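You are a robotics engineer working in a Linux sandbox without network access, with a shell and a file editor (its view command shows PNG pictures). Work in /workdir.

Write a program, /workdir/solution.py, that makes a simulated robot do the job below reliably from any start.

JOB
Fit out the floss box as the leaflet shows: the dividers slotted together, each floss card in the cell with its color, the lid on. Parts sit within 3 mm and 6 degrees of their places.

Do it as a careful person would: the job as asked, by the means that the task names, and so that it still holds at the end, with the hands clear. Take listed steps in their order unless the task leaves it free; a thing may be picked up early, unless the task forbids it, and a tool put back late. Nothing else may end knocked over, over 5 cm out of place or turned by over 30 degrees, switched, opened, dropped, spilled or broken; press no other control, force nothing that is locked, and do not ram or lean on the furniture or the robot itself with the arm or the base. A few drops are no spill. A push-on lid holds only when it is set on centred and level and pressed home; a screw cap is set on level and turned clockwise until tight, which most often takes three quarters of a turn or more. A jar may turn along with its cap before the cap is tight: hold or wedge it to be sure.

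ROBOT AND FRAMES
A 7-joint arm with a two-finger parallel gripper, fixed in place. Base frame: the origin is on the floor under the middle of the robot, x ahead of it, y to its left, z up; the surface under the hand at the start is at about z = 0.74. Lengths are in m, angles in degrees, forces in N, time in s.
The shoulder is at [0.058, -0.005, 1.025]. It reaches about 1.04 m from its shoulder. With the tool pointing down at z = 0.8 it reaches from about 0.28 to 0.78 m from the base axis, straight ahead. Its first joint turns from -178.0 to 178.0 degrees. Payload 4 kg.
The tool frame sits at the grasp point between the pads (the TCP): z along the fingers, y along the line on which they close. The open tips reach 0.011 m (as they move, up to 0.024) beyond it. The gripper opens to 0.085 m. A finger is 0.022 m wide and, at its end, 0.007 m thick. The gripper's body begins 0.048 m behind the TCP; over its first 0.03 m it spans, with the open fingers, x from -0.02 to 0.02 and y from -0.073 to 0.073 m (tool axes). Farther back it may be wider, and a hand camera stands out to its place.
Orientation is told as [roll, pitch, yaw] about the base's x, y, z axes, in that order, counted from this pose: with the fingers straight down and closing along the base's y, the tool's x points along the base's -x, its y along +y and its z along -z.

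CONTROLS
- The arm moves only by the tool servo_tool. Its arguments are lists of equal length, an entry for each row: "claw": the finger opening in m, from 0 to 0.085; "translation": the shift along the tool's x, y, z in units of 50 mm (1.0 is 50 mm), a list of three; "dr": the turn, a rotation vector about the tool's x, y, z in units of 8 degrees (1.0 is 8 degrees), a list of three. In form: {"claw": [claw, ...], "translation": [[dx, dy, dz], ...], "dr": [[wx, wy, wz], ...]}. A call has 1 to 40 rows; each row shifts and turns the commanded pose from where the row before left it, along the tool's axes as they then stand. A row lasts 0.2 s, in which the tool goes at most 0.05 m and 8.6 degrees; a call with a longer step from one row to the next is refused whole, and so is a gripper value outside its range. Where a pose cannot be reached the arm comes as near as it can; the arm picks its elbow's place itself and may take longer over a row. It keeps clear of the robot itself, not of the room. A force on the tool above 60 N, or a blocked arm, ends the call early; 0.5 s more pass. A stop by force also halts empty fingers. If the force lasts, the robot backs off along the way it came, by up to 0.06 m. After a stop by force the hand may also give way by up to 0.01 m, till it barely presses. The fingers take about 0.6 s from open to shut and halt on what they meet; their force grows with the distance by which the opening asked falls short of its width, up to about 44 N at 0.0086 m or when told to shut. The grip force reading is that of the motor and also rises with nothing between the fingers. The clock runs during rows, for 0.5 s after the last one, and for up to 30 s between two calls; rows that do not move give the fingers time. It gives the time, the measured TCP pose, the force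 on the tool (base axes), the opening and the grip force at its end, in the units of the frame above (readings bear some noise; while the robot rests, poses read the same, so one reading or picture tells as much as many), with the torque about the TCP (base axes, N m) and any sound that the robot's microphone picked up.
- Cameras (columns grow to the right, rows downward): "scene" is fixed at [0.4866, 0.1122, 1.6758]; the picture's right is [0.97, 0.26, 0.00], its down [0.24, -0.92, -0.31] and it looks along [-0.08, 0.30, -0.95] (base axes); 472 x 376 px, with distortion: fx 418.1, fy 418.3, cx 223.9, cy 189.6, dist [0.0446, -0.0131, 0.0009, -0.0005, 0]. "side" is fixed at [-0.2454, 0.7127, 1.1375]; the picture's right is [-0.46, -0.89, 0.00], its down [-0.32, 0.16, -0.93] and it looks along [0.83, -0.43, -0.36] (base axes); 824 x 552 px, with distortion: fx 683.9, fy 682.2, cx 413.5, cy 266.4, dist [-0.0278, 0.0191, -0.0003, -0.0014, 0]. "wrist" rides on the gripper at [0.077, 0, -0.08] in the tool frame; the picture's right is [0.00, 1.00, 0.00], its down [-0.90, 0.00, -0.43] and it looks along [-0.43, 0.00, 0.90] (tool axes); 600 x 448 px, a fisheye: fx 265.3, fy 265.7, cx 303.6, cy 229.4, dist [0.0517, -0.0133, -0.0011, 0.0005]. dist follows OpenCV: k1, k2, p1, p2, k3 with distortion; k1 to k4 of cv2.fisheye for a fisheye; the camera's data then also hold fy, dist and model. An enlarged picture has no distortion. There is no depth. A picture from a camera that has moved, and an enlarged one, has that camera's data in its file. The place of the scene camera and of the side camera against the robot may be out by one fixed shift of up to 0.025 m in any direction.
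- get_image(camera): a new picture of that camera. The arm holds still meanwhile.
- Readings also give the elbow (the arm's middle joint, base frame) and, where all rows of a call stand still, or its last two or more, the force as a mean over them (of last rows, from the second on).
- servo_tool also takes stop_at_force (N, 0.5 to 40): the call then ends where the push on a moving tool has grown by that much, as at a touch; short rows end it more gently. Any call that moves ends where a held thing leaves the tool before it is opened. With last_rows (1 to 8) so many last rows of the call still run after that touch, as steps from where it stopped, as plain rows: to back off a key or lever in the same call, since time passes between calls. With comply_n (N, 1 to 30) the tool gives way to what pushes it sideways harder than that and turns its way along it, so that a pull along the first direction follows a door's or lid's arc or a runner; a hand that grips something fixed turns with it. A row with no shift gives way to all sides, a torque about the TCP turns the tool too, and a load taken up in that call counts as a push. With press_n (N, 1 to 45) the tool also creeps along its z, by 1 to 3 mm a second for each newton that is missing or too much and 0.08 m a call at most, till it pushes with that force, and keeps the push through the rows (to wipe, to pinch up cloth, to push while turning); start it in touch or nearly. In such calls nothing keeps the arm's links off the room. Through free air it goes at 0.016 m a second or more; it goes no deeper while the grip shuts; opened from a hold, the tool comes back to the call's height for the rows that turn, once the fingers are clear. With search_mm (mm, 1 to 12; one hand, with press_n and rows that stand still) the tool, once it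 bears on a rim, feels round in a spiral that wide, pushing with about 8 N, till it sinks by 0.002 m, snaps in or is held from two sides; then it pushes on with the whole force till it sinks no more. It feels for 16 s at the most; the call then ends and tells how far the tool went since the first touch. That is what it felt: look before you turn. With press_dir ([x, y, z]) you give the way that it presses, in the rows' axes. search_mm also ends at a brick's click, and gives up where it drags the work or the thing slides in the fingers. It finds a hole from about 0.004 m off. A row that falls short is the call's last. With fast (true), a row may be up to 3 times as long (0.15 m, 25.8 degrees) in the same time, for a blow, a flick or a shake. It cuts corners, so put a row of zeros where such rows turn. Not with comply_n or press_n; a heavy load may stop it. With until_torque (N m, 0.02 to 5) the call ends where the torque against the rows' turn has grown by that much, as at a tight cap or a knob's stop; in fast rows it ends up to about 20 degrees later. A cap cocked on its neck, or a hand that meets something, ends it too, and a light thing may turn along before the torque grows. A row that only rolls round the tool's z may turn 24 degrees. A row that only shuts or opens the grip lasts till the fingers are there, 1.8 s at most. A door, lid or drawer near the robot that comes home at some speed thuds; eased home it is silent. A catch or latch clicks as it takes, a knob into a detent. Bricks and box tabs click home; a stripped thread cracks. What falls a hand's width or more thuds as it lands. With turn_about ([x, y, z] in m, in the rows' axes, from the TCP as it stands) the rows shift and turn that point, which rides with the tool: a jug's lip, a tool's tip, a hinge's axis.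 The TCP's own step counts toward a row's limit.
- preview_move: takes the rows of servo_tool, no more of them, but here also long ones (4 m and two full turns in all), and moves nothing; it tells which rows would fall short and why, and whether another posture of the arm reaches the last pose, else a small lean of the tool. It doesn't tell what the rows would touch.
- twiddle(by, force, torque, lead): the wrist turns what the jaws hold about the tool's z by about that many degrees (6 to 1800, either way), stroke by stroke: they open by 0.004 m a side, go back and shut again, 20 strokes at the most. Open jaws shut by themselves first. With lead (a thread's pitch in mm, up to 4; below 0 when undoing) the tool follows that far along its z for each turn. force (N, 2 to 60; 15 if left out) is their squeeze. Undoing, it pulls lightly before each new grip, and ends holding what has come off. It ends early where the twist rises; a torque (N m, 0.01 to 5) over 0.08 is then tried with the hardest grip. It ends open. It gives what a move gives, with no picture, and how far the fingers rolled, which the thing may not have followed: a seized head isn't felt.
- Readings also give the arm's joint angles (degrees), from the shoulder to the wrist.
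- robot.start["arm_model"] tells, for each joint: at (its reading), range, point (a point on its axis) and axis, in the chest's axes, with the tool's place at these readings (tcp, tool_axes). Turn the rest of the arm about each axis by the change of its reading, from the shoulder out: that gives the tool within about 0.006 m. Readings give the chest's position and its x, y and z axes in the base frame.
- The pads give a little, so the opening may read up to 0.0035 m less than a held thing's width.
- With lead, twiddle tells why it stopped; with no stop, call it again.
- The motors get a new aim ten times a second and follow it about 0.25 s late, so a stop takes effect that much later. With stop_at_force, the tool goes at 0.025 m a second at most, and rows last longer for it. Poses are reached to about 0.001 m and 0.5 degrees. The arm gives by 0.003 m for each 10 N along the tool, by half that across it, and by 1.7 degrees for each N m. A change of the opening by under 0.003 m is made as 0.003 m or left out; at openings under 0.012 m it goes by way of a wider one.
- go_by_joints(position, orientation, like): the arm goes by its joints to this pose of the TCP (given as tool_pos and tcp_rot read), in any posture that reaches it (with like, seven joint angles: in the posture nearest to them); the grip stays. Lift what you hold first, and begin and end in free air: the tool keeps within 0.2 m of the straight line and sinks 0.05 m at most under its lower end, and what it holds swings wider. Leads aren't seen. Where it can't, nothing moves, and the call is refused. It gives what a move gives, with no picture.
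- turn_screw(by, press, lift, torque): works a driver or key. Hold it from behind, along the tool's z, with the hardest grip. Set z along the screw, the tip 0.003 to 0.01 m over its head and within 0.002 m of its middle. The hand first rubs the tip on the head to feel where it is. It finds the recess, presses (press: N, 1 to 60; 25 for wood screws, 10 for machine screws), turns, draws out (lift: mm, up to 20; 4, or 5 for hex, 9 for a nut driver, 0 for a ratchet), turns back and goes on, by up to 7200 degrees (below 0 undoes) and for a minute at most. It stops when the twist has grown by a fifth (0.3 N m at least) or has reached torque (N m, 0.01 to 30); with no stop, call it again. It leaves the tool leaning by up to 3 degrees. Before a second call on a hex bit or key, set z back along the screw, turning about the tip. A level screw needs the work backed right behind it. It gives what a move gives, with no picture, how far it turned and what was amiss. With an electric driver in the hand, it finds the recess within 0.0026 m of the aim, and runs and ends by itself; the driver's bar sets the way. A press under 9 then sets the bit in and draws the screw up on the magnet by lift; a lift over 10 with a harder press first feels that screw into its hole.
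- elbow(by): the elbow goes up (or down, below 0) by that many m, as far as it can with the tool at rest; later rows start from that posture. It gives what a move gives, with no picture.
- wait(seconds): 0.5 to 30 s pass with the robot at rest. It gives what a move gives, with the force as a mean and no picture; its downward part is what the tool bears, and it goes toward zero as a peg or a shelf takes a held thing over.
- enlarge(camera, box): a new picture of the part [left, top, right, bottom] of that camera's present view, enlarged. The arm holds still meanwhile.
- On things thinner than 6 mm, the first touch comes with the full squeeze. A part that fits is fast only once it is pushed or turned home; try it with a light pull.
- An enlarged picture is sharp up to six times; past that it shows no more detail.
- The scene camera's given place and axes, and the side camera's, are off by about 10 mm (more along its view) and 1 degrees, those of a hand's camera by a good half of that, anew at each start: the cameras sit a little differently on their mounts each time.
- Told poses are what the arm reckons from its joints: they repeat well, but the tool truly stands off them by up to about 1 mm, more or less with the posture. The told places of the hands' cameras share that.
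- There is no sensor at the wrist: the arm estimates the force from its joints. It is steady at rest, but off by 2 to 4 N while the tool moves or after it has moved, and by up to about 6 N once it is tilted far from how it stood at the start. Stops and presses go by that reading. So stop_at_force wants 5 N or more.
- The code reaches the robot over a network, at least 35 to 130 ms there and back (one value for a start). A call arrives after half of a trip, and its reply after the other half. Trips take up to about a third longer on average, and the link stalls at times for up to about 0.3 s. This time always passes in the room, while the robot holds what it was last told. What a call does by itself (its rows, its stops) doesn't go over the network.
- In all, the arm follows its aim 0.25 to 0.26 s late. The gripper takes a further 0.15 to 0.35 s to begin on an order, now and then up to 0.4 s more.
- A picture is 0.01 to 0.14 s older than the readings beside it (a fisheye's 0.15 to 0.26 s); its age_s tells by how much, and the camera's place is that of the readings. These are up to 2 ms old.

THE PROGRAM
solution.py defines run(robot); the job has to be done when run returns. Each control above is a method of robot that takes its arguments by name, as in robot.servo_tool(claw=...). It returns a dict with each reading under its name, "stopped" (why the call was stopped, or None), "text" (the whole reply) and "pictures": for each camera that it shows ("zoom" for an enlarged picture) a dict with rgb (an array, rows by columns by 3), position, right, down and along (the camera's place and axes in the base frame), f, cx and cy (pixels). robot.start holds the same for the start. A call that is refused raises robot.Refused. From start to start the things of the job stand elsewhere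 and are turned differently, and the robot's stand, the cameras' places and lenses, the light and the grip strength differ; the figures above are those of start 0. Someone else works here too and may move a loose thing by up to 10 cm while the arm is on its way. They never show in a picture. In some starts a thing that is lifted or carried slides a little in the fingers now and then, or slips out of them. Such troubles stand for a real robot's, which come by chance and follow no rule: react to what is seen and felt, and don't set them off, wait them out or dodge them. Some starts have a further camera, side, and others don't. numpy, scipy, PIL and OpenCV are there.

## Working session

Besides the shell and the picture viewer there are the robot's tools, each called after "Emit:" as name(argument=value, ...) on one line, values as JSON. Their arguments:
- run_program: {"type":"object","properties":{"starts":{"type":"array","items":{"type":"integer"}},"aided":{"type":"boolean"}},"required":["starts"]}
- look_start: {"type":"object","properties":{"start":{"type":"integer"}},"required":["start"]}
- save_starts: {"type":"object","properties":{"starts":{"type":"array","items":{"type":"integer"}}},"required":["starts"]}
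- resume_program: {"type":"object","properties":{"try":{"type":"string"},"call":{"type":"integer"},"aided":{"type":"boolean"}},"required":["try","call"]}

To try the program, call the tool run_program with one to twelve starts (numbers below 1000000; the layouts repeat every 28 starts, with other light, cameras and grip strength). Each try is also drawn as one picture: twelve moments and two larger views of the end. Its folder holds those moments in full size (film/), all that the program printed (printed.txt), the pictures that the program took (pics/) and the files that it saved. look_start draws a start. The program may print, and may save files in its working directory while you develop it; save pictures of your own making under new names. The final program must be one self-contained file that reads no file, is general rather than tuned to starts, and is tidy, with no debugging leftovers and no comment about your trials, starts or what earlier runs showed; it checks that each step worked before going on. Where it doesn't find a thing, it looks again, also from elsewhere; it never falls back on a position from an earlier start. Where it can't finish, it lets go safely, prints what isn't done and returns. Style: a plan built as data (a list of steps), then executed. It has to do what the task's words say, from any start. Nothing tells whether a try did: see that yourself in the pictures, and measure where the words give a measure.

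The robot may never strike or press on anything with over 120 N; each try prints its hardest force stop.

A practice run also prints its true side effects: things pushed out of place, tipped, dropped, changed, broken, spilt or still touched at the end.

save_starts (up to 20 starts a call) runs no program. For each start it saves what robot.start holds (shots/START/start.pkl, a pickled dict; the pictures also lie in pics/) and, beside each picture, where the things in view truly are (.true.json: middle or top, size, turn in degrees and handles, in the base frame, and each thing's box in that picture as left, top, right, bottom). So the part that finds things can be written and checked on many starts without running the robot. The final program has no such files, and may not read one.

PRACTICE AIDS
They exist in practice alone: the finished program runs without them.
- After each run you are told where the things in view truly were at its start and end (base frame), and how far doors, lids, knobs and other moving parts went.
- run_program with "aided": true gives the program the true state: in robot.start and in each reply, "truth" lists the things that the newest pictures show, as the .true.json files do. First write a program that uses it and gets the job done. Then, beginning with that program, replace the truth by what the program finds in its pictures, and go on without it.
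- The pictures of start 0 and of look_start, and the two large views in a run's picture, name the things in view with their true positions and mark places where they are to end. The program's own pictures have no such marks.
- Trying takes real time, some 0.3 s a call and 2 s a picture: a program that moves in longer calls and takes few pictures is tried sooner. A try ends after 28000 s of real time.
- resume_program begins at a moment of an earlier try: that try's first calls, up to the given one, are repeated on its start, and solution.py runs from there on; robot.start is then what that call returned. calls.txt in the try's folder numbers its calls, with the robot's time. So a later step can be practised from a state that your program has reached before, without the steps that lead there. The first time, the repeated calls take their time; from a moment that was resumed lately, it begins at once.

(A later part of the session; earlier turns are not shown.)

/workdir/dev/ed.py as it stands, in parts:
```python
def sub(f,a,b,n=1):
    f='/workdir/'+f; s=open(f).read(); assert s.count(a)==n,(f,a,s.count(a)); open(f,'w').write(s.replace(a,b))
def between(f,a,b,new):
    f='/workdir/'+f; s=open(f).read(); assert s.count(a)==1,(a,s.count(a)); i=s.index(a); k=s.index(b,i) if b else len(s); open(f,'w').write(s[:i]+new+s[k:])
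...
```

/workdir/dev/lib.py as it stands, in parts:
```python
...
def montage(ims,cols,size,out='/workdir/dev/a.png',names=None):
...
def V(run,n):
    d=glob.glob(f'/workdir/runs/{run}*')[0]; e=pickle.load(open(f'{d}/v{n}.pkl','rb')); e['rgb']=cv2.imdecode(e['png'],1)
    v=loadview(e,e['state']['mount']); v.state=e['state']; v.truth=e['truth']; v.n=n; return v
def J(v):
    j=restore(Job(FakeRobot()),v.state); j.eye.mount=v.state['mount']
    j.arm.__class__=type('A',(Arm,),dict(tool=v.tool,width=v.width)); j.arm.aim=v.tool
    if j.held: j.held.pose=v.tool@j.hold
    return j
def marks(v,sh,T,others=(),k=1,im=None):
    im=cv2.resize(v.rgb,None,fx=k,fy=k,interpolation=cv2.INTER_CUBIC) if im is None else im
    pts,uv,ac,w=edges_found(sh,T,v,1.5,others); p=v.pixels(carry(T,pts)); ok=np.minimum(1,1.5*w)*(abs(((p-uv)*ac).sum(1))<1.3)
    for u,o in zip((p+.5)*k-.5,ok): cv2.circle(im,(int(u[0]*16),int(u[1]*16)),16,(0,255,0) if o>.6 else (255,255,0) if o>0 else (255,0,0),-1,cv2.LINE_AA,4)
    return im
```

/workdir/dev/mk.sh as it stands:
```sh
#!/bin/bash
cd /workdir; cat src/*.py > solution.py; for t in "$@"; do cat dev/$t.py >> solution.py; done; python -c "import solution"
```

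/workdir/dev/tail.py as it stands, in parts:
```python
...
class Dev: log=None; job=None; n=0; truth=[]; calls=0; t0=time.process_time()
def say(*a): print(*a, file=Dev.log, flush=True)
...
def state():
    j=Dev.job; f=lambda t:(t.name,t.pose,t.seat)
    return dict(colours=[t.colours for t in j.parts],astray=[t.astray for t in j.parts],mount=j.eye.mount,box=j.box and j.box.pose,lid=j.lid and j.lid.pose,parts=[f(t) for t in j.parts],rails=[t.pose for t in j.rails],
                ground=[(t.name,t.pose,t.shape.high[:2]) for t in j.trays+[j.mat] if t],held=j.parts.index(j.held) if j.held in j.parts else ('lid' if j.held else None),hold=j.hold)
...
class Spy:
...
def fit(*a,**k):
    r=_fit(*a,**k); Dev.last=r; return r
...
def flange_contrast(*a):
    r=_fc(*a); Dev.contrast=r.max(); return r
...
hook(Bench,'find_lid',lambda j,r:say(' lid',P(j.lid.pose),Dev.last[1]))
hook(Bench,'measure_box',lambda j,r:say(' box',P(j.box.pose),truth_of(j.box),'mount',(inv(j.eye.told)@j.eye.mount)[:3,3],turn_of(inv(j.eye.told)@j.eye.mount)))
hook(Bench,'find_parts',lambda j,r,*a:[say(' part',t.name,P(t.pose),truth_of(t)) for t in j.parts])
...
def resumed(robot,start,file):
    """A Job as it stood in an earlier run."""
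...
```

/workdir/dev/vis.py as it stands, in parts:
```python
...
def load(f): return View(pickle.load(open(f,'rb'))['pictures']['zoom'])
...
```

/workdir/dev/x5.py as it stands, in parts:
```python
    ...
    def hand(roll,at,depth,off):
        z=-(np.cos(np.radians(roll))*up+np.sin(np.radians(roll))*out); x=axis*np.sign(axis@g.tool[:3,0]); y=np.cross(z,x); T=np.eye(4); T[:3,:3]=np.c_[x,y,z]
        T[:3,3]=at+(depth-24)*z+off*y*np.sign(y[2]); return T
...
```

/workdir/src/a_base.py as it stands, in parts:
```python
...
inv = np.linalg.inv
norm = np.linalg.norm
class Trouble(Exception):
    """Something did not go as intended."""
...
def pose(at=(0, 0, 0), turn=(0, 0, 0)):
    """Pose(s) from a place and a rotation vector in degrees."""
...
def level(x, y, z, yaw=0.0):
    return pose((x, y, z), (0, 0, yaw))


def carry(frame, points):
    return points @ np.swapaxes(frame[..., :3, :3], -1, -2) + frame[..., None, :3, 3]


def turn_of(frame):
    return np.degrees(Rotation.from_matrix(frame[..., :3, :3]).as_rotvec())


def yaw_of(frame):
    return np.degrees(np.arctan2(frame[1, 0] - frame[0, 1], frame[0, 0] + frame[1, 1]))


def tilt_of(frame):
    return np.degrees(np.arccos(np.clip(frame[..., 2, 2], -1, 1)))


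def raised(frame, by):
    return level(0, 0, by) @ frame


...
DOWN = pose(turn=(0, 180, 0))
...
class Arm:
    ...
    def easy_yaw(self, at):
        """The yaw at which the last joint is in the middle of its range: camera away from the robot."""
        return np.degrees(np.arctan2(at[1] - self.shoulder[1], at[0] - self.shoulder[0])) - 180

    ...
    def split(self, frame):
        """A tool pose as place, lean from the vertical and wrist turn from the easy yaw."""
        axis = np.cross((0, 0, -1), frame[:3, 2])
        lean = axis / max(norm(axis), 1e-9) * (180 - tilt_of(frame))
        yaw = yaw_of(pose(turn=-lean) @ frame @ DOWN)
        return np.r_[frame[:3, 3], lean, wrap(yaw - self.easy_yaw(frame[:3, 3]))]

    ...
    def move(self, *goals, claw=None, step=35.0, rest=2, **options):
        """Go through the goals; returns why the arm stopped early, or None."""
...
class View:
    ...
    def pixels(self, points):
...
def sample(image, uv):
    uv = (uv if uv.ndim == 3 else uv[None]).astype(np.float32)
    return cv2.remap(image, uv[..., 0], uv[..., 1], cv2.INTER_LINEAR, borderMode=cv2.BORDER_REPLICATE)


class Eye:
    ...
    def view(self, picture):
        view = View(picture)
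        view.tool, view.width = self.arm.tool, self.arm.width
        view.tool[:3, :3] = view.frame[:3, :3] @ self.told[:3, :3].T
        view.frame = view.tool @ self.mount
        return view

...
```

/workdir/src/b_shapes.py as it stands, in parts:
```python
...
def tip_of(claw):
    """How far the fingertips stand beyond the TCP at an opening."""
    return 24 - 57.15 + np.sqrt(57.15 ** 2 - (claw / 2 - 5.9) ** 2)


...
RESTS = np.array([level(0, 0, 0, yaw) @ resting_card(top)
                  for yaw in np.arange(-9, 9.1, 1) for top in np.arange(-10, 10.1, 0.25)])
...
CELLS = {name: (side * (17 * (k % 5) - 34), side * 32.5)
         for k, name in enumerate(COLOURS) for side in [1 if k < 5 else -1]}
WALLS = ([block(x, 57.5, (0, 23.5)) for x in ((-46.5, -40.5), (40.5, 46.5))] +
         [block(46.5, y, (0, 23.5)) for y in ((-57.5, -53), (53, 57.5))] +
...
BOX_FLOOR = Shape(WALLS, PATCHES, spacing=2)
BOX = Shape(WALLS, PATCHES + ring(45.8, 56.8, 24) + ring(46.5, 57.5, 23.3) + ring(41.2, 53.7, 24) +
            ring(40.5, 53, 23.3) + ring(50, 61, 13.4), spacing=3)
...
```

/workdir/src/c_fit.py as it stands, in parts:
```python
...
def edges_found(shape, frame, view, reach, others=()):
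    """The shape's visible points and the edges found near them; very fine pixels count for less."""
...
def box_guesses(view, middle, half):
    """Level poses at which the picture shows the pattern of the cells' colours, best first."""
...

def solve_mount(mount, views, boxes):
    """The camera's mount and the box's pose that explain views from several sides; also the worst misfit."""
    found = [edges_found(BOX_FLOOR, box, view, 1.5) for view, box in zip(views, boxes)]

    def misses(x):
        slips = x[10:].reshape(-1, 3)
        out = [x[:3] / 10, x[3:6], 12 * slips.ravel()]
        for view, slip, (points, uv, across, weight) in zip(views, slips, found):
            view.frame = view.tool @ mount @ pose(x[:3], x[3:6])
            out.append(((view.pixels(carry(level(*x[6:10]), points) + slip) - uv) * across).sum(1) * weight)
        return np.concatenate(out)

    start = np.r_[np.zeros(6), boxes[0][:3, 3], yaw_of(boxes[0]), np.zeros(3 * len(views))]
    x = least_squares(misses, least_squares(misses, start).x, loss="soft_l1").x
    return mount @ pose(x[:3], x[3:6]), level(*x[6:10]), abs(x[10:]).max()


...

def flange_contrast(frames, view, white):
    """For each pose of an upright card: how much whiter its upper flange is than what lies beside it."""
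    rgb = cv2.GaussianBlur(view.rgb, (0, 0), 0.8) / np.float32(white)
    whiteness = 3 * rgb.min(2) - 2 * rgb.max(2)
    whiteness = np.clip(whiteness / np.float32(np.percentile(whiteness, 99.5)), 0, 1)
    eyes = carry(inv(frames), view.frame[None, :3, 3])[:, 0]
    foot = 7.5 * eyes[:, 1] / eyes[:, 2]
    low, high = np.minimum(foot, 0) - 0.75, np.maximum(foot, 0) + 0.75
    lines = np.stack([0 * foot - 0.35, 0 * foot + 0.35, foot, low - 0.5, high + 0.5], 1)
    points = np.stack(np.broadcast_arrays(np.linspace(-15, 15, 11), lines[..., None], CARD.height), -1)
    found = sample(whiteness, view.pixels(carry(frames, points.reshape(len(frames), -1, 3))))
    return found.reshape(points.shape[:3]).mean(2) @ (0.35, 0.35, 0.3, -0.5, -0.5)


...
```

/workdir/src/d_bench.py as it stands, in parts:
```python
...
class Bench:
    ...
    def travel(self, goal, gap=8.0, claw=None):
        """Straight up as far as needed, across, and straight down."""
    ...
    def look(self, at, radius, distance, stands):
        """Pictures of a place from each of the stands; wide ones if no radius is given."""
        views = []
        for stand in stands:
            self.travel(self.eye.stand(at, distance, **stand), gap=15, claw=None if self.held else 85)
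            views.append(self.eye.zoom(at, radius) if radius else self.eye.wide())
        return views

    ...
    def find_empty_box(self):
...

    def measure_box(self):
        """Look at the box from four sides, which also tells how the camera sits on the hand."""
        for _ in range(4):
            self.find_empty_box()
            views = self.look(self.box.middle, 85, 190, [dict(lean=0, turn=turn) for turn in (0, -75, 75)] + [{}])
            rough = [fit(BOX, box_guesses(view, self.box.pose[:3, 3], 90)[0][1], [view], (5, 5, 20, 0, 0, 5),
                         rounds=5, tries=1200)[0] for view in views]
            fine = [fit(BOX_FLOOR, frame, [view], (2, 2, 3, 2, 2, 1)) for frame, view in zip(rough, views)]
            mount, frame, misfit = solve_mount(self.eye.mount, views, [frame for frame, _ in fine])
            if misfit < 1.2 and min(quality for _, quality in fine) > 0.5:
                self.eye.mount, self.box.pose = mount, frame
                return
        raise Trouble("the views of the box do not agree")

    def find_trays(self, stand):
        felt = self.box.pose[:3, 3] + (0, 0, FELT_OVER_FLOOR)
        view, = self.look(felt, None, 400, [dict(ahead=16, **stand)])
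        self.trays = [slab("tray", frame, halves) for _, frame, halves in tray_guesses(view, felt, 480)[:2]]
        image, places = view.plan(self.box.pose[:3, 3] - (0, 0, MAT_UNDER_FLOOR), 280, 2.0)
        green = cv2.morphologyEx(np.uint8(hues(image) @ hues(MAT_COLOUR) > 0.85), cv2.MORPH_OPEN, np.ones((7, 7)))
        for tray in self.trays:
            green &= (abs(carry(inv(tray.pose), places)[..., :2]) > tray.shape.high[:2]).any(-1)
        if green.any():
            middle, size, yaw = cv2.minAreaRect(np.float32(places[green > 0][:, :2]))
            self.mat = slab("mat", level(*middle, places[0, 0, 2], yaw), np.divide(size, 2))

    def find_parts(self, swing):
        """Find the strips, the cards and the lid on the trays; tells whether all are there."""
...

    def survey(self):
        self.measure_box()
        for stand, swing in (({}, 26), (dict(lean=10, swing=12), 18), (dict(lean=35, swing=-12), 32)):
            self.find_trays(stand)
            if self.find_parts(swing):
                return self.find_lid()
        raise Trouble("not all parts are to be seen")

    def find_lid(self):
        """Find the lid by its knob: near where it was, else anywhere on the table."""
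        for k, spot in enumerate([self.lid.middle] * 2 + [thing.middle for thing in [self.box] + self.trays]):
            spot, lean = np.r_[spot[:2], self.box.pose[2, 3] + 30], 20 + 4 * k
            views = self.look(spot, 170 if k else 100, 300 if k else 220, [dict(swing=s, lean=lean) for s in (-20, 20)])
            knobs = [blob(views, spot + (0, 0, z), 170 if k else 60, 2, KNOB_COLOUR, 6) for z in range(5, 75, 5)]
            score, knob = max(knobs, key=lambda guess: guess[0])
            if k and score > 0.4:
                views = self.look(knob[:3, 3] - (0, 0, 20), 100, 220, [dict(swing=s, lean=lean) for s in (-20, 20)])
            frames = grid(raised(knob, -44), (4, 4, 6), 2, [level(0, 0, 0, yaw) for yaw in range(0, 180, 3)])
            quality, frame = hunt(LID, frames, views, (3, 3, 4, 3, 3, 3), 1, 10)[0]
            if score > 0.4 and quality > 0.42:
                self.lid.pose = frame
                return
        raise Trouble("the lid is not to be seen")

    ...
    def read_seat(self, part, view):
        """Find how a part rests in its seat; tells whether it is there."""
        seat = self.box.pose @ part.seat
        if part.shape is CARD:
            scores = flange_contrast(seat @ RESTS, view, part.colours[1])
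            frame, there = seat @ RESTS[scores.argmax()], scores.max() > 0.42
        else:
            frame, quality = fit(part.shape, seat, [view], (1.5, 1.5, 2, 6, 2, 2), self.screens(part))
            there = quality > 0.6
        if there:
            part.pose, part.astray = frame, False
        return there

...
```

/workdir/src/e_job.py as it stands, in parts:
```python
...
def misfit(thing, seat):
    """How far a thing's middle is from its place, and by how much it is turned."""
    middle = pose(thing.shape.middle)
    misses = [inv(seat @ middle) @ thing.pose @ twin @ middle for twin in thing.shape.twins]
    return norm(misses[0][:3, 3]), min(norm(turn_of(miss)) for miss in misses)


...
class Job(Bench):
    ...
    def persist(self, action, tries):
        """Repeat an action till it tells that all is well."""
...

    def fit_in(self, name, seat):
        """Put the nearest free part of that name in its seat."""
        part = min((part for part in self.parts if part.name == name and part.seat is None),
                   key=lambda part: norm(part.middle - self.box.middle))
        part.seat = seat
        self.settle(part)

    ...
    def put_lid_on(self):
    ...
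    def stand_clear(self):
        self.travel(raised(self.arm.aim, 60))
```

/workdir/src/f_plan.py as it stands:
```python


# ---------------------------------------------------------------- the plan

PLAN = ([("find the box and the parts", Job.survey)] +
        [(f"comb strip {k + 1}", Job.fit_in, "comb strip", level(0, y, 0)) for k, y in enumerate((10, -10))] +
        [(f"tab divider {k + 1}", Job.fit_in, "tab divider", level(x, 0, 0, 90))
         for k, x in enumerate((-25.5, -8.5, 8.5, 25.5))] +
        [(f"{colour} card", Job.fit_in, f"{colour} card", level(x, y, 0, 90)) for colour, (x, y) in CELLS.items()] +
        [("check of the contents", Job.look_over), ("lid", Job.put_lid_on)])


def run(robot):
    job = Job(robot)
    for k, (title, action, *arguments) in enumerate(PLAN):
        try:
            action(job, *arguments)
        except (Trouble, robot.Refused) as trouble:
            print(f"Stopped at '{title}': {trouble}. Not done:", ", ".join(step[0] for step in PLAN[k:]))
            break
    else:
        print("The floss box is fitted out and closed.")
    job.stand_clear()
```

```bash
cd /workdir; cat > dev/u1.py <<'E'
exec(open('/workdir/dev/lib.py').read())
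ims=[]
for n in (47,68,100):
    v=V('035_start7',n); j=J(v); white=j.parts[6].colours[1]; print(white, v.rgb.shape, np.percentile(v.rgb.reshape(-1,3),99.5,axis=0))
    rgb = cv2.GaussianBlur(v.rgb, (0, 0), 0.8) / np.float32(white)
    w = 3 * rgb.min(2) - 2 * rgb.max(2); w=np.clip(w/np.percentile(w,99.5),0,1)
    ims+=[v.rgb,w]
montage([ims[k] for k in (0,2,4,1,3,5)],3,480)
E
python dev/u1.py
```

```text
[202.  173.5 151. ] (600, 600, 3) [255. 255. 254.]
[202.  173.5 151. ] (600, 600, 3) [255. 255. 255.]
[202.  173.5 151. ] (600, 600, 3) [255. 255. 255.]
```

View /workdir/dev/a.png

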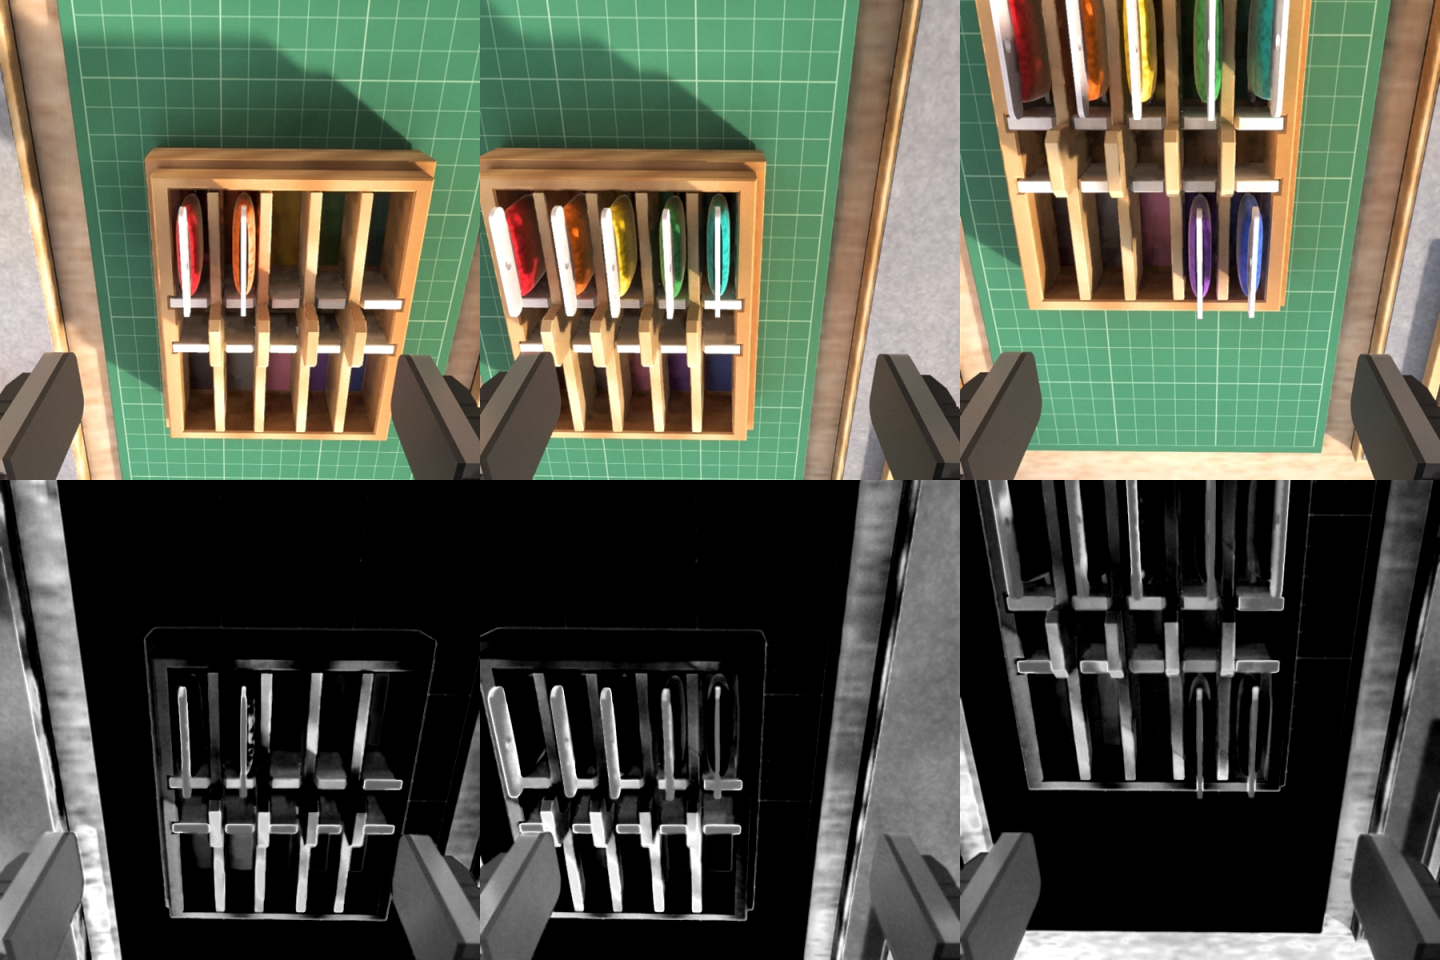

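```bash
cd /workdir; cat > dev/u2.py <<'E'
exec(open('/workdir/dev/lib.py').read())
run='035_start0'
views=[V(run,n) for n in (2,3,4,5)]; box=views[0].state['box']
rough = [fit(BOX, box_guesses(view, box[:3, 3], 90)[0][1], [view], (5, 5, 20, 0, 0, 5), rounds=5, tries=1200) for view in views]
fine = [fit(BOX_FLOOR, frame, [view], (2, 2, 3, 2, 2, 1)) for (frame,_), view in zip(rough, views)]
for r,f in zip(rough,fine): print(r[0][:3,3],yaw_of(r[0]),r[1],f[0][:3,3],turn_of(f[0]),f[1])
ims=[marks(v,BOX_FLOOR,f[0]) for v,f in zip(views,fine)]
m,fr,mis=solve_mount(views[0].state['mount'],views,[f for f,_ in fine]); print(fr[:3,3],mis)
montage(ims,4,400)
E
python dev/u2.py; grep -n "move" runs/035_start0/log.txt | head -8 | cut -c1-170; ls runs | tr '\n' ' '; du -sh runs; df -h /workdir | tail -1
```

```text
[465.9  425.7  759.85] -45.205777090681394 0.8605251908302307 [465.93 425.78 760.05] [  0.62   0.21 -45.22] 0.9833333492279053
[480.6  420.61 760.15] -45.103390112014466 0.8599119782447815 [480.62 420.58 760.2 ] [  0.32  -0.34 -45.14] 0.9624999761581421
[457.03 412.83 760.18] -45.12680634430368 0.895795464515686 [456.95 412.84 760.25] [ -0.07   0.67 -45.19] 1.0
[461.89 421.94 761.14] -45.048731007788625 0.804898738861084 [461.89 421.96 761.07] [  0.51   0.3  -45.04] 0.9916666746139526
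[469.98 413.57 745.82] 0.20361185234080145
2:    move c1 t7.4 [ 332.   254.8 1000.3] [ 17.3 -18.2   0.    0.2] e[0.7 0.5 0.5] w85.2 j[-8 34 10] F[-1.2, -1.4, 1.4]  
4:    move c3 t10.2 [447.7 407.7 860.1] [-0.1  0.2  0.  -0. ] e[-0.4  0.4 -0.7] w85.2 j[ 27  64 -19] F[-0.9, -0.6, 1.4]  
6:    move c5 t13.6 [440.2 447.5 860.4] [  0.1   0.    0.  -78. ] e[-0.3  0.7 -0.4] w85.2 j[ 12  64 -86] F[-1.4, -2.2, 0.7]  
8:    move c7 t19.1 [488.2 404.7 861. ] [ 0.2 -0.1  0.  78.2] e[0.  0.2 0.2] w85.2 j[41 72 53] F[-2.1, -1.3, 0.7]  
10:    move c9 t23.1 [423.7 381.5 841.9] [ 15.4 -14.2   0.    0.4] e[-0.5 -0.4 -0.2] w85.2 j[ 38  21 -34] F[-0.1, -2.0, 2.1]  
13:    move c11 t27.5 [ 362.7  321.6 1042.5] [ 17.7 -17.5   0.   -1.7] e[ 0.7  0.7 -0.1] w85.2 j[ 8 43 -9] F[-0.2, 0.0, -0.9]  
15:    move c13 t31.0 [371.8 482.8 988.2] [22.8 19.1  0.  13.6] e[ 0.2 -0.2 -0.1] w85.2 j[ 8 67 13] F[-0.2, -1.3, 0.5]  
17:    move c15 t35.0 [167.4 570.3 978.8] [  3.  -29.6   0.  -15.2] e[-0.1 -1.   0.3] w85.2 j[ 46  79 -50] F[-0.2, -0.9, 0.9]  
002_start1 004_start0 005_start0 006_start0 007_start0 008_start0 009_start0 009_start1 009_start5 009_start7 010_start0 010_start1 010_start10 010_start15 010_start18 010_start9 011_start2 011_start3 012_start10 012_start13 012_start17 012_start2 012_start22 012_start25 012_start3 012_start4 012_start5 012_start6 012_start7 012_start8 013_start7 014_start7 015_start7 016_start7 017_start5 017_start7 018_start7 019_start5 019_start7 020_start7 021_start1 021_start7 022_start1 023_start1 023_start7 024_start0 025_start0 026_start0 027_start0 028_start0 029_start0 030_start0 031_start0 032_start0 033_start0 034_start0 035_start0 035_start7 2.5G	runs
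/dev/vda        252G  4.2G   78G   6% /
```

View /workdir/dev/a.png

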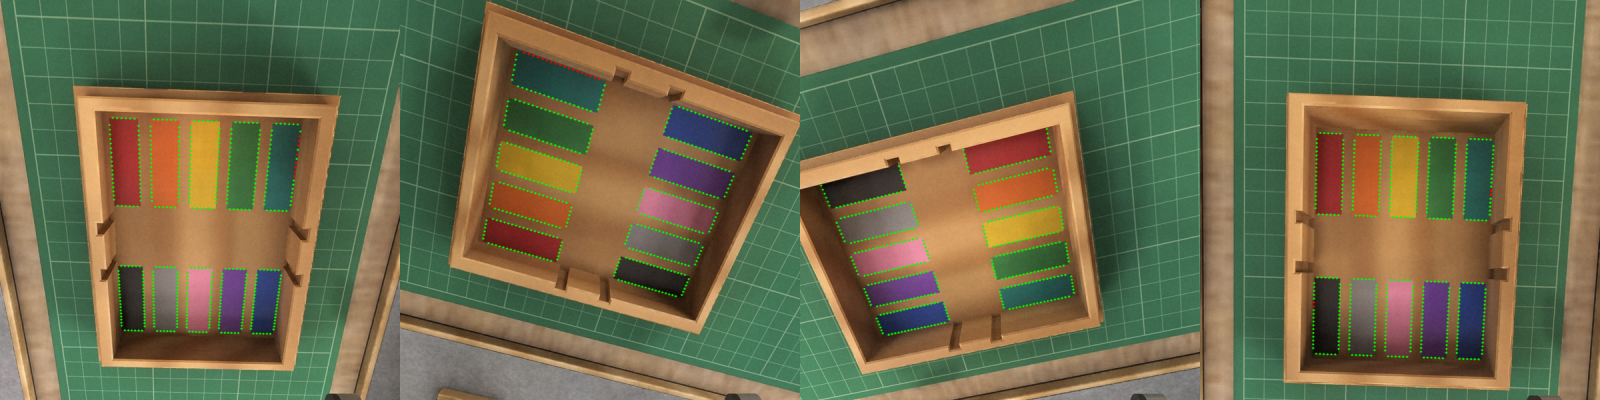

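```bash
cd /workdir; cat > dev/u3.py <<'E'
exec(open('/workdir/dev/lib.py').read())
import os
cache='/workdir/dev/cardviews.pkl'
items=[]
for d in sorted(glob.glob('/workdir/runs/0*')):
    run=os.path.basename(d); fs=glob.glob(d+'/v*.pkl')
    for f in fs[::1 if len(fs)<100 or '035' in run else 2]:
        e=pickle.load(open(f,'rb')); st=e['state']
        if st['box'] is None or st['held'] is not None or e['width']<80 or not e.get('truth') or 'model' in e['lens'] and e['lens']['model']=='fisheye': continue
        cam=(inv(st['box'])@e['tool']@st['mount'])[:3,3]
        if tilt_of(e['tool'])<178 or abs(cam[0])>45 or abs(abs(cam[1])-32)>12: continue
        if sum(p[2] is not None for p in st['parts'])<7: continue
        b=[t for t in e['truth'] if t['name']=='floss box']
        if not b or norm(np.multiply(b[0]['centre'][:2],1000)-st['box'][:2,3])>2: continue
        items.append((run,int(f.split('/v')[-1][:-4])))
pickle.dump(items,open(cache,'wb')); print(len(items))
import collections; print(collections.Counter(r for r,_ in items))
E
python dev/u3.py
```

```text
34
Counter({'035_start0': 20, '024_start0': 5, '035_start7': 5, '017_start7': 4})
```

```bash
cd /workdir; cat > dev/u4.py <<'E'
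exec(open('/workdir/dev/lib.py').read())
items=pickle.load(open('/workdir/dev/cardviews.pkl','rb'))
def white2(v,box):
    pts=np.array([(x+d,y,24) for x in (-34,-17,0,17,34) for d in (-2,2) for y in (-10,10)],float)
    c=sample(v.rgb,v.pixels(carry(box,pts)))[0].astype(float)
    return c[np.argsort(-c.min(1))[:6]].mean(0)
res={}
for run,n in items:
    v=V(run,n); st=v.state; box=st['box']; cam=(inv(box)@v.frame)[:3,3]
    w1=st['colours'][6][1] if st.get('colours') else (230,230,230); w2=white2(v,box)
    for name,(x,y) in CELLS.items():
        if name=='blue' or abs(x-cam[0])>20 or y*cam[1]<0: continue
        seat=box@level(x,y,0,90)
        c=[t for t in v.truth if t['name']=='floss card' and norm(np.multiply(t['centre'][:2],1000)-seat[:2,3])<7 and t['centre'][2]<0.773]
        s=[flange_contrast(seat@RESTS,v,w).max() for w in (w1,w2,(255,255,255))]
        res.setdefault((run,bool(c)),[]).append(s)
for k in sorted(res): r=np.array(res[k]); print(k,len(r),r.min(0),np.median(r,0),r.max(0))
E
python dev/u4.py
```

```text
('017_start7', True) 12 [0.77 0.81 0.77] [0.81 0.85 0.81] [0.97 0.97 0.97]
('024_start0', True) 13 [0.69 0.72 0.7 ] [0.9  0.91 0.84] [0.96 0.96 0.96]
('035_start0', True) 55 [0.59 0.59 0.52] [0.83 0.84 0.79] [0.96 0.96 0.96]
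('035_start7', True) 14 [0.24 0.68 0.64] [0.36 0.95 0.91] [0.43 0.98 0.98]
```

```bash
cd /workdir; sed -i 's/        cam=(inv(st\[.box.\])@e\[.tool.\]@st\[.mount.\])\[:3,3\]/        cam=(inv(st["box"])@e["tool"]@st["mount"])[:3,3]/; s/ or abs(abs(cam\[1\])-32)>12: continue/ or abs(cam[1])>125: continue/' dev/u3.py; python dev/u3.py; sed -i 's/ or y\*cam\[1\]<0: continue/ or norm(v.pixels((box@level(x,y,20))[:3,3])-300)>170: continue/' dev/u4.py; python dev/u4.py
```

```text
172
Counter({'035_start0': 54, '030_start0': 43, '029_start0': 27, '024_start0': 17, '035_start7': 10, '025_start0': 8, '017_start7': 7, '031_start0': 6})
('017_start7', True) 24 [0.74 0.64 0.74] [0.84 0.83 0.84] [0.97 0.97 0.97]
('024_start0', False) 8 [0.07 0.03 0.01] [0.08 0.05 0.02] [0.24 0.19 0.04]
('024_start0', True) 39 [0.61 0.63 0.66] [0.81 0.85 0.85] [0.91 0.93 0.98]
('025_start0', False) 5 [0.05 0.03 0.02] [0.07 0.04 0.03] [0.08 0.06 0.04]
('025_start0', True) 16 [0.65 0.69 0.61] [0.74 0.8  0.82] [0.9  0.93 0.96]
('029_start0', False) 27 [0.03 0.03 0.02] [0.04 0.04 0.02] [0.07 0.06 0.03]
('029_start0', True) 27 [0.71 0.71 0.78] [0.87 0.88 0.9 ] [0.89 0.9  0.94]
('030_start0', False) 56 [0.03 0.02 0.01] [0.05 0.05 0.03] [0.19 0.17 0.05]
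('030_start0', True) 43 [0.53 0.54 0.58] [0.6  0.61 0.7 ] [0.89 0.9  0.92]
('031_start0', False) 6 [0.05 0.04 0.02] [0.05 0.05 0.02] [0.06 0.05 0.02]
('031_start0', True) 6 [0.8  0.8  0.85] [0.88 0.89 0.92] [0.89 0.9  0.93]
('035_start0', False) 10 [0.04 0.03 0.01] [0.11 0.04 0.02] [0.2  0.18 0.04]
('035_start0', True) 142 [0.32 0.32 0.26] [0.74 0.76 0.76] [0.89 0.94 0.97]
('035_start7', False) 9 [0.12 0.04 0.02] [0.41 0.09 0.08] [0.56 0.18 0.14]
('035_start7', True) 15 [0.25 0.69 0.69] [0.34 0.9  0.9 ] [0.41 0.94 0.94]
```

```bash
cd /workdir; cat dev/ed.py; cat > /tmp/e1.py <<'E'
exec(open('/workdir/dev/ed.py').read())
sub(C,'''def solve_mount(mount, views, boxes):
    """The camera's mount and the box's pose that explain views from several sides; also the worst misfit."""
    found = [edges_found(BOX_FLOOR, box, view, 1.5) for view, box in zip(views, boxes)]

    def misses(x):
        slips = x[10:].reshape(-1, 3)
        out = [x[:3] / 10, x[3:6], 12 * slips.ravel()]
''','''def solve_mount(mount, box, views, found, felt=0.0):
    """The camera's mount and the box's pose that explain the edges found from several sides; also the worst misfit.

    felt is the weight of the box's given height.
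    """
    def misses(x):
        slips = x[10:].reshape(-1, 3)
        out = [x[:3] / 10, x[3:6], 12 * slips.ravel(), felt * (x[8:9] - box[2, 3])]
''')
sub(C,"start = np.r_[np.zeros(6), boxes[0][:3, 3], yaw_of(boxes[0]), np.zeros(3 * len(views))]","start = np.r_[np.zeros(6), box[:3, 3], yaw_of(box), np.zeros(3 * len(views))]")
sub(C,'''def flange_contrast(frames, view, white):
    """For each pose of an upright card: how much whiter its upper flange is than what lies beside it."""
    rgb = cv2.GaussianBlur(view.rgb, (0, 0), 0.8) / np.float32(white)
''','''def flange_contrast(frames, view, box):
    """For each pose of an upright card: how much whiter its upper flange is than what lies beside it."""
    whites = sample(view.rgb, view.pixels(carry(box, COMB_TOPS)))[0]
    rgb = cv2.GaussianBlur(view.rgb, (0, 0), 0.8) / np.float32(whites[np.argsort(whites.min(1))[-6:]].mean(0))
''')
sub(B,"WALLS = (","COMB_TOPS = np.array([(x + d, y, 24.0) for x in range(-34, 35, 17) for d in (-2, 2) for y in (-10, 10)])\nWALLS = (")
sub(D,'''flange_contrast(seat @ RESTS, view, part.colours[1])
            frame, there = seat @ RESTS[scores.argmax()], scores.max() > 0.42''','''flange_contrast(seat @ RESTS, view, self.box.pose)
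            frame, there = seat @ RESTS[scores.argmax()], scores.max() > 0.36''')
between(D,"    def measure_box(self):","    def find_trays",'''    def feel_floor(self):
        """The empty box's pose with its height as the fingertips feel it; None if they meet it elsewhere."""
        tool = level(*self.box.pose[:3, 3], self.arm.easy_yaw(self.box.middle)) @ DOWN @ pose((0, 0, -tip_of(0)))
        self.travel(raised(tool, 35), claw=0)
        for height, step in ((7, 5), (-8, 1)):
            if self.arm.move(raised(tool, height), step=step, stop_at_force=7, rest=1):
                break
        rise = self.arm.tool[2, 3] - tool[2, 3]
        self.arm.move(raised(tool, 35), step=15, rest=0)
        return raised(self.box.pose, rise) if abs(rise) < 6 else None

    def measure_box(self, tried):
        """Look at the box from four sides and feel its floor, which also tells how the camera sits on the hand."""
        self.find_empty_box()
        views = self.look(self.box.middle, 85, 190, [dict(lean=0, turn=turn) for turn in (0, -75, 75)] + [{}])
        rough = [fit(BOX, box_guesses(view, self.box.pose[:3, 3], 90)[0][1], [view], (5, 5, 20, 0, 0, 5),
                     rounds=5, tries=1200)[0] for view in views]
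        fine = [fit(BOX_FLOOR, frame, [view], (2, 2, 3, 2, 2, 1)) for frame, view in zip(rough, views)]
        found = [edges_found(BOX_FLOOR, frame, view, 1.5) for (frame, _), view in zip(fine, views)]
        _, self.box.pose, misfit = solve_mount(self.eye.mount, rough[0], views, found)
        if misfit > 1.2 or min(quality for _, quality in fine) < 0.5:
            raise Trouble("the views of the box do not agree")
        touched = self.feel_floor()
        if touched is None:
            raise Trouble("the box's floor is not where it was seen")
        self.eye.mount, self.box.pose, _ = solve_mount(self.eye.mount, touched, views, found, felt=30)
        return True

''')
between(D,"    def survey(self):","    def find_lid",'''    def find_kit(self, tried):
        stand, swing = (({}, 26), (dict(lean=10, swing=12), 18), (dict(lean=35, swing=-12), 32))[tried % 3]
        self.find_trays(stand)
        if not self.find_parts(swing):
            raise Trouble("not all parts are to be seen")
        self.find_lid()
        return True

''')
sub(E,"    def fit_in(self, name, seat):",'''    def survey(self):
        self.persist(self.measure_box, 4)
        self.persist(self.find_kit, 4)

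    def fit_in(self, name, seat):''')
E
python /tmp/e1.py; sed -i "s/hook(Bench,'measure_box',lambda j,r:/hook(Bench,'feel_floor',lambda j,r:say(' felt',j.box.pose[2,3],r is not None and r[2,3]))\nhook(Bench,'measure_box',lambda j,r,*a:/" dev/tail.py
cat > dev/x6.py <<'E'
def run(robot):
    Dev.log=open('log.txt','w'); Dev.n=0; Dev.calls=0
    j=Job(Spy(robot)); j.persist(j.measure_box,4)
    print(j.box.pose[:3,3])
E
dev/mk.sh tail x6
```

```text
def sub(f,a,b,n=1):
    f='/workdir/'+f; s=open(f).read(); assert s.count(a)==n,(f,a,s.count(a)); open(f,'w').write(s.replace(a,b))
def between(f,a,b,new):
    f='/workdir/'+f; s=open(f).read(); assert s.count(a)==1,(a,s.count(a)); i=s.index(a); k=s.index(b,i) if b else len(s); open(f,'w').write(s[:i]+new+s[k:])
A,B,C,D,E,F='src/a_base.py src/b_shapes.py src/c_fit.py src/d_bench.py src/e_job.py src/f_plan.py'.split()
```

Emit:
run_program(starts=[0,7,1,5], aided=true)

```text
start 0: the program ran to its end; ended at 34 s after 14 calls; force stops 0; side effects: none; picture: runs/036_start0/film.png
truly, at the start (base frame, m): floss box middle [0.47, 0.414, 0.758], turned -45.0 degrees; comb strip middle [0.619, 0.145, 0.762], turned 45.0 degrees; comb strip middle [0.649, 0.115, 0.762], turned 45.0 degrees; tab divider middle [0.499, 0.265, 0.769], turned -45.0 degrees; tab divider middle [0.529, 0.235, 0.769], turned -45.0 degrees; tab divider middle [0.558, 0.205, 0.769], turned -45.0 degrees; tab divider middle [0.588, 0.176, 0.769], turned -45.0 degrees; floss card middle [0.337, 0.604, 0.77], turned -45.0 degrees; floss card middle [0.237, 0.569, 0.77], turned -45.0 degrees; floss card middle [0.402, 0.538, 0.77], turned -45.0 degrees; floss card middle [0.272, 0.669, 0.77], turned -45.0 degrees; floss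 card middle [0.302, 0.504, 0.77], turned -45.0 degrees; floss card middle [0.27, 0.536, 0.77], turned -45.0 degrees; floss card middle [0.369, 0.571, 0.77], turned -45.0 degrees; floss card middle [0.335, 0.471, 0.77], turned -45.0 degrees; floss card middle [0.304, 0.636, 0.77], turned -45.0 degrees
truly, at the end (base frame, m): floss box middle [0.47, 0.414, 0.758], turned -45.0 degrees; comb strip middle [0.619, 0.145, 0.762], turned 45.0 degrees; comb strip middle [0.649, 0.115, 0.762], turned 45.0 degrees; tab divider middle [0.499, 0.265, 0.769], turned -45.0 degrees; tab divider middle [0.529, 0.235, 0.769], turned -45.0 degrees; tab divider middle [0.558, 0.205, 0.769], turned -45.0 degrees; tab divider middle [0.588, 0.176, 0.769], turned -45.0 degrees; floss card middle [0.337, 0.604, 0.77], turned -45.0 degrees; floss card middle [0.237, 0.569, 0.77], turned -45.0 degrees; floss card middle [0.402, 0.538, 0.77], turned -45.0 degrees; floss card middle [0.272, 0.669, 0.77], turned -45.0 degrees; floss card middle [0.302, 0.504, 0.77], turned -45.0 degrees; floss card middle [0.27, 0.536, 0.77], turned -45.0 degrees; floss card middle [0.369, 0.571, 0.77], turned -45.0 degrees; floss card middle [0.335, 0.471, 0.77], turned -45.0 degrees; floss card middle [0.304, 0.636, 0.77], turned -45.0 degrees
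[469.8 413.6 748.7]

start 7: the program ran to its end; ended at 33 s after 14 calls; force stops 0; side effects: none; picture: runs/036_start7/film.png
truly, at the start (base frame, m): floss box middle [0.435, 0.378, 0.758], turned -45.0 degrees; comb strip middle [0.584, 0.109, 0.762], turned 45.0 degrees; comb strip middle [0.613, 0.08, 0.762], turned 45.0 degrees; tab divider middle [0.464, 0.229, 0.769], turned -45.0 degrees; tab divider middle [0.493, 0.2, 0.769], turned -45.0 degrees; tab divider middle [0.523, 0.17, 0.769], turned -45.0 degrees; tab divider middle [0.553, 0.14, 0.769], turned -45.0 degrees; floss card middle [0.302, 0.571, 0.77], turned -45.0 degrees; floss card middle [0.202, 0.536, 0.77], turned -45.0 degrees; floss card middle [0.367, 0.506, 0.77], turned -45.0 degrees; floss card middle [0.237, 0.636, 0.77], turned -45.0 degrees; floss card middle [0.267, 0.471, 0.77], turned -45.0 degrees; floss card middle [0.234, 0.504, 0.77], turned -45.0 degrees; floss card middle [0.334, 0.538, 0.77], turned -45.0 degrees; floss card middle [0.299, 0.439, 0.77], turned -45.0 degrees; floss card middle [0.269, 0.603, 0.77], turned -45.0 degrees
truly, at the end (base frame, m): floss box middle [0.435, 0.378, 0.758], turned -45.0 degrees; comb strip middle [0.584, 0.109, 0.762], turned 45.0 degrees; comb strip middle [0.613, 0.08, 0.762], turned 45.0 degrees; tab divider middle [0.464, 0.229, 0.769], turned -45.0 degrees; tab divider middle [0.493, 0.2, 0.769], turned -45.0 degrees; tab divider middle [0.523, 0.17, 0.769], turned -45.0 degrees; tab divider middle [0.553, 0.14, 0.769], turned -45.0 degrees; floss card middle [0.302, 0.571, 0.77], turned -45.0 degrees; floss card middle [0.202, 0.536, 0.77], turned -45.0 degrees; floss card middle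 [0.367, 0.506, 0.77], turned -45.0 degrees; floss card middle [0.237, 0.636, 0.77], turned -45.0 degrees; floss card middle [0.267, 0.471, 0.77], turned -45.0 degrees; floss card middle [0.234, 0.504, 0.77], turned -45.0 degrees; floss card middle [0.334, 0.538, 0.77], turned -45.0 degrees; floss card middle [0.299, 0.439, 0.77], turned -45.0 degrees; floss card middle [0.269, 0.603, 0.77], turned -45.0 degrees
[434.7 378.6 748.8]

start 1: the program ran to its end; ended at 35 s after 14 calls; force stops 0; side effects: none; picture: runs/036_start1/film.png
truly, at the start (base frame, m): floss box middle [0.581, 0.299, 0.758], turned -136.0 degrees; comb strip middle [0.692, 0.002, 0.762], turned 44.0 degrees; comb strip middle [0.721, -0.028, 0.762], turned 44.0 degrees; tab divider middle [0.573, 0.124, 0.769], turned -46.0 degrees; tab divider middle [0.603, 0.094, 0.769], turned -46.0 degrees; tab divider middle [0.632, 0.064, 0.769], turned -46.0 degrees; tab divider middle [0.661, 0.034, 0.769], turned -46.0 degrees; floss card middle [0.408, 0.462, 0.77], turned -45.0 degrees; floss card middle [0.308, 0.427, 0.77], turned -45.0 degrees; floss card middle [0.473, 0.397, 0.77], turned -45.0 degrees; floss card middle [0.343, 0.527, 0.77], turned -45.0 degrees; floss card middle [0.373, 0.362, 0.77], turned -45.0 degrees; floss card middle [0.34, 0.395, 0.77], turned -45.0 degrees; floss card middle [0.44, 0.43, 0.77], turned -45.0 degrees; floss card middle [0.406, 0.33, 0.77], turned -45.0 degrees; floss card middle [0.375, 0.495, 0.77], turned -45.0 degrees
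truly, at the end (base frame, m): floss box middle [0.581, 0.299, 0.758], turned -136.0 degrees; comb strip middle [0.692, 0.002, 0.762], turned 44.0 degrees; comb strip middle [0.721, -0.028, 0.762], turned 44.0 degrees; tab divider middle [0.573, 0.124, 0.769], turned -46.0 degrees; tab divider middle [0.603, 0.094, 0.769], turned -46.0 degrees; tab divider middle [0.632, 0.064, 0.769], turned -46.0 degrees; tab divider middle [0.661, 0.034, 0.769], turned -46.0 degrees; floss card middle [0.408, 0.462, 0.77], turned -45.0 degrees; floss card middle [0.308, 0.427, 0.77], turned -45.0 degrees; floss card middle [0.473, 0.397, 0.77], turned -45.0 degrees; floss card middle [0.343, 0.527, 0.77], turned -45.0 degrees; floss card middle [0.373, 0.362, 0.77], turned -45.0 degrees; floss card middle [0.34, 0.395, 0.77], turned -45.0 degrees; floss card middle [0.44, 0.43, 0.77], turned -45.0 degrees; floss card middle [0.406, 0.33, 0.77], turned -45.0 degrees; floss card middle [0.375, 0.495, 0.77], turned -45.0 degrees
[581.  298.1 748.8]

start 5: the program ran to its end; ended at 32 s after 14 calls; force stops 0; side effects: none; picture: runs/036_start5/film.png
truly, at the start (base frame, m): floss box middle [0.541, 0.343, 0.758], turned -45.0 degrees; comb strip middle [0.687, 0.07, 0.762], turned 44.0 degrees; comb strip middle [0.717, 0.04, 0.762], turned 44.0 degrees; tab divider middle [0.568, 0.191, 0.769], turned -46.0 degrees; tab divider middle [0.597, 0.161, 0.769], turned -46.0 degrees; tab divider middle [0.627, 0.131, 0.769], turned -46.0 degrees; tab divider middle [0.656, 0.101, 0.769], turned -46.0 degrees; floss card middle [0.408, 0.533, 0.77], turned -45.0 degrees; floss card middle [0.308, 0.498, 0.77], turned -45.0 degrees; floss card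 middle [0.473, 0.468, 0.77], turned -45.0 degrees; floss card middle [0.343, 0.598, 0.77], turned -45.0 degrees; floss card middle [0.373, 0.433, 0.77], turned -45.0 degrees; floss card middle [0.34, 0.466, 0.77], turned -45.0 degrees; floss card middle [0.44, 0.5, 0.77], turned -45.0 degrees; floss card middle [0.406, 0.401, 0.77], turned -45.0 degrees; floss card middle [0.375, 0.565, 0.77], turned -45.0 degrees
truly, at the end (base frame, m): floss box middle [0.541, 0.343, 0.758], turned -45.0 degrees; comb strip middle [0.687, 0.07, 0.762], turned 44.0 degrees; comb strip middle [0.717, 0.04, 0.762], turned 44.0 degrees; tab divider middle [0.568, 0.191, 0.769], turned -46.0 degrees; tab divider middle [0.597, 0.161, 0.769], turned -46.0 degrees; tab divider middle [0.627, 0.131, 0.769], turned -46.0 degrees; tab divider middle [0.656, 0.101, 0.769], turned -46.0 degrees; floss card middle [0.408, 0.533, 0.77], turned -45.0 degrees; floss card middle [0.308, 0.498, 0.77], turned -45.0 degrees; floss card middle [0.473, 0.468, 0.77], turned -45.0 degrees; floss card middle [0.343, 0.598, 0.77], turned -45.0 degrees; floss card middle [0.373, 0.433, 0.77], turned -45.0 degrees; floss card middle [0.34, 0.466, 0.77], turned -45.0 degrees; floss card middle [0.44, 0.5, 0.77], turned -45.0 degrees; floss card middle [0.406, 0.401, 0.77], turned -45.0 degrees; floss card middle [0.375, 0.565, 0.77], turned -45.0 degrees
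[540.3 342.9 747.8]
```

```bash
cd /workdir; cat > dev/x7.py <<'E'
def run(robot):
    j=resumed(robot,0,'024_start0/s290.pkl')
    for p in j.parts: p.colours=[(200,200,200),(200,200,200)]
    try:
        j.put_lid_on()
    except Exception: say(traceback.format_exc())
    j.stand_clear()
E
dev/mk.sh tail x7; ls runs/024_start0/s*.pkl | tr '\n' ' '; tail -3 runs/024_start0/calls.txt
```

```text
runs/024_start0/s0.pkl runs/024_start0/s114.pkl runs/024_start0/s130.pkl runs/024_start0/s146.pkl runs/024_start0/s162.pkl runs/024_start0/s178.pkl runs/024_start0/s194.pkl runs/024_start0/s210.pkl runs/024_start0/s226.pkl runs/024_start0/s242.pkl runs/024_start0/s258.pkl runs/024_start0/s274.pkl runs/024_start0/s290.pkl runs/024_start0/s34.pkl runs/024_start0/s50.pkl runs/024_start0/s66.pkl runs/024_start0/s82.pkl runs/024_start0/s98.pkl 319 493.7 s servo_tool
320 495.4 s servo_tool
321 495.4 s enlarge
```

Emit:
resume_program(try="024_start0", call=290, aided=true)

```text
start 0: the program ran to its end; ended at 508 s after 48 calls; force stops 0; side effects: none; picture: runs/037_start0/film.png
truly, at the start (base frame, m): floss box middle [0.47, 0.414, 0.758], turned -45.0 degrees; comb strip middle [0.619, 0.145, 0.762], turned 45.0 degrees; comb strip middle [0.649, 0.115, 0.762], turned 45.0 degrees; tab divider middle [0.499, 0.265, 0.769], turned -45.0 degrees; tab divider middle [0.529, 0.235, 0.769], turned -45.0 degrees; tab divider middle [0.558, 0.205, 0.769], turned -45.0 degrees; tab divider middle [0.588, 0.176, 0.769], turned -45.0 degrees; floss card middle [0.337, 0.604, 0.77], turned -45.0 degrees; floss card middle [0.237, 0.569, 0.77], turned -45.0 degrees; floss card middle [0.402, 0.538, 0.77], turned -45.0 degrees; floss card middle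 [0.272, 0.669, 0.77], turned -45.0 degrees; floss card middle [0.302, 0.504, 0.77], turned -45.0 degrees; floss card middle [0.27, 0.536, 0.77], turned -45.0 degrees; floss card middle [0.369, 0.571, 0.77], turned -45.0 degrees; floss card middle [0.335, 0.471, 0.77], turned -45.0 degrees; floss card middle [0.304, 0.636, 0.77], turned -45.0 degrees
truly, at the end (base frame, m): floss box middle [0.534, 0.448, 0.758], turned -45.0 degrees; comb strip middle [0.541, 0.455, 0.76], turned -45.0 degrees; comb strip middle [0.527, 0.441, 0.76], turned -45.0 degrees; tab divider middle [0.516, 0.466, 0.767], turned -45.0 degrees; tab divider middle [0.528, 0.454, 0.768], turned -45.0 degrees; tab divider middle [0.54, 0.442, 0.768], turned -45.0 degrees; tab divider middle [0.552, 0.43, 0.767], turned -45.0 degrees; floss card middle [0.534, 0.494, 0.769], turned -45.0 degrees; floss card middle [0.543, 0.485, 0.769], turned -45.0 degrees; floss card middle [0.556, 0.471, 0.769], turned -44.0 degrees; floss card middle [0.288, 0.654, 0.757], turned -103.0 degrees; floss card middle [0.302, 0.504, 0.77], turned -45.0 degrees; floss card middle [0.46, 0.475, 0.748], turned -44.0 degrees; floss card middle [0.372, 0.571, 0.77], turned -45.0 degrees; floss card middle [0.334, 0.472, 0.77], turned -45.0 degrees; floss card middle [0.444, 0.489, 0.749], turned -44.0 degrees
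```

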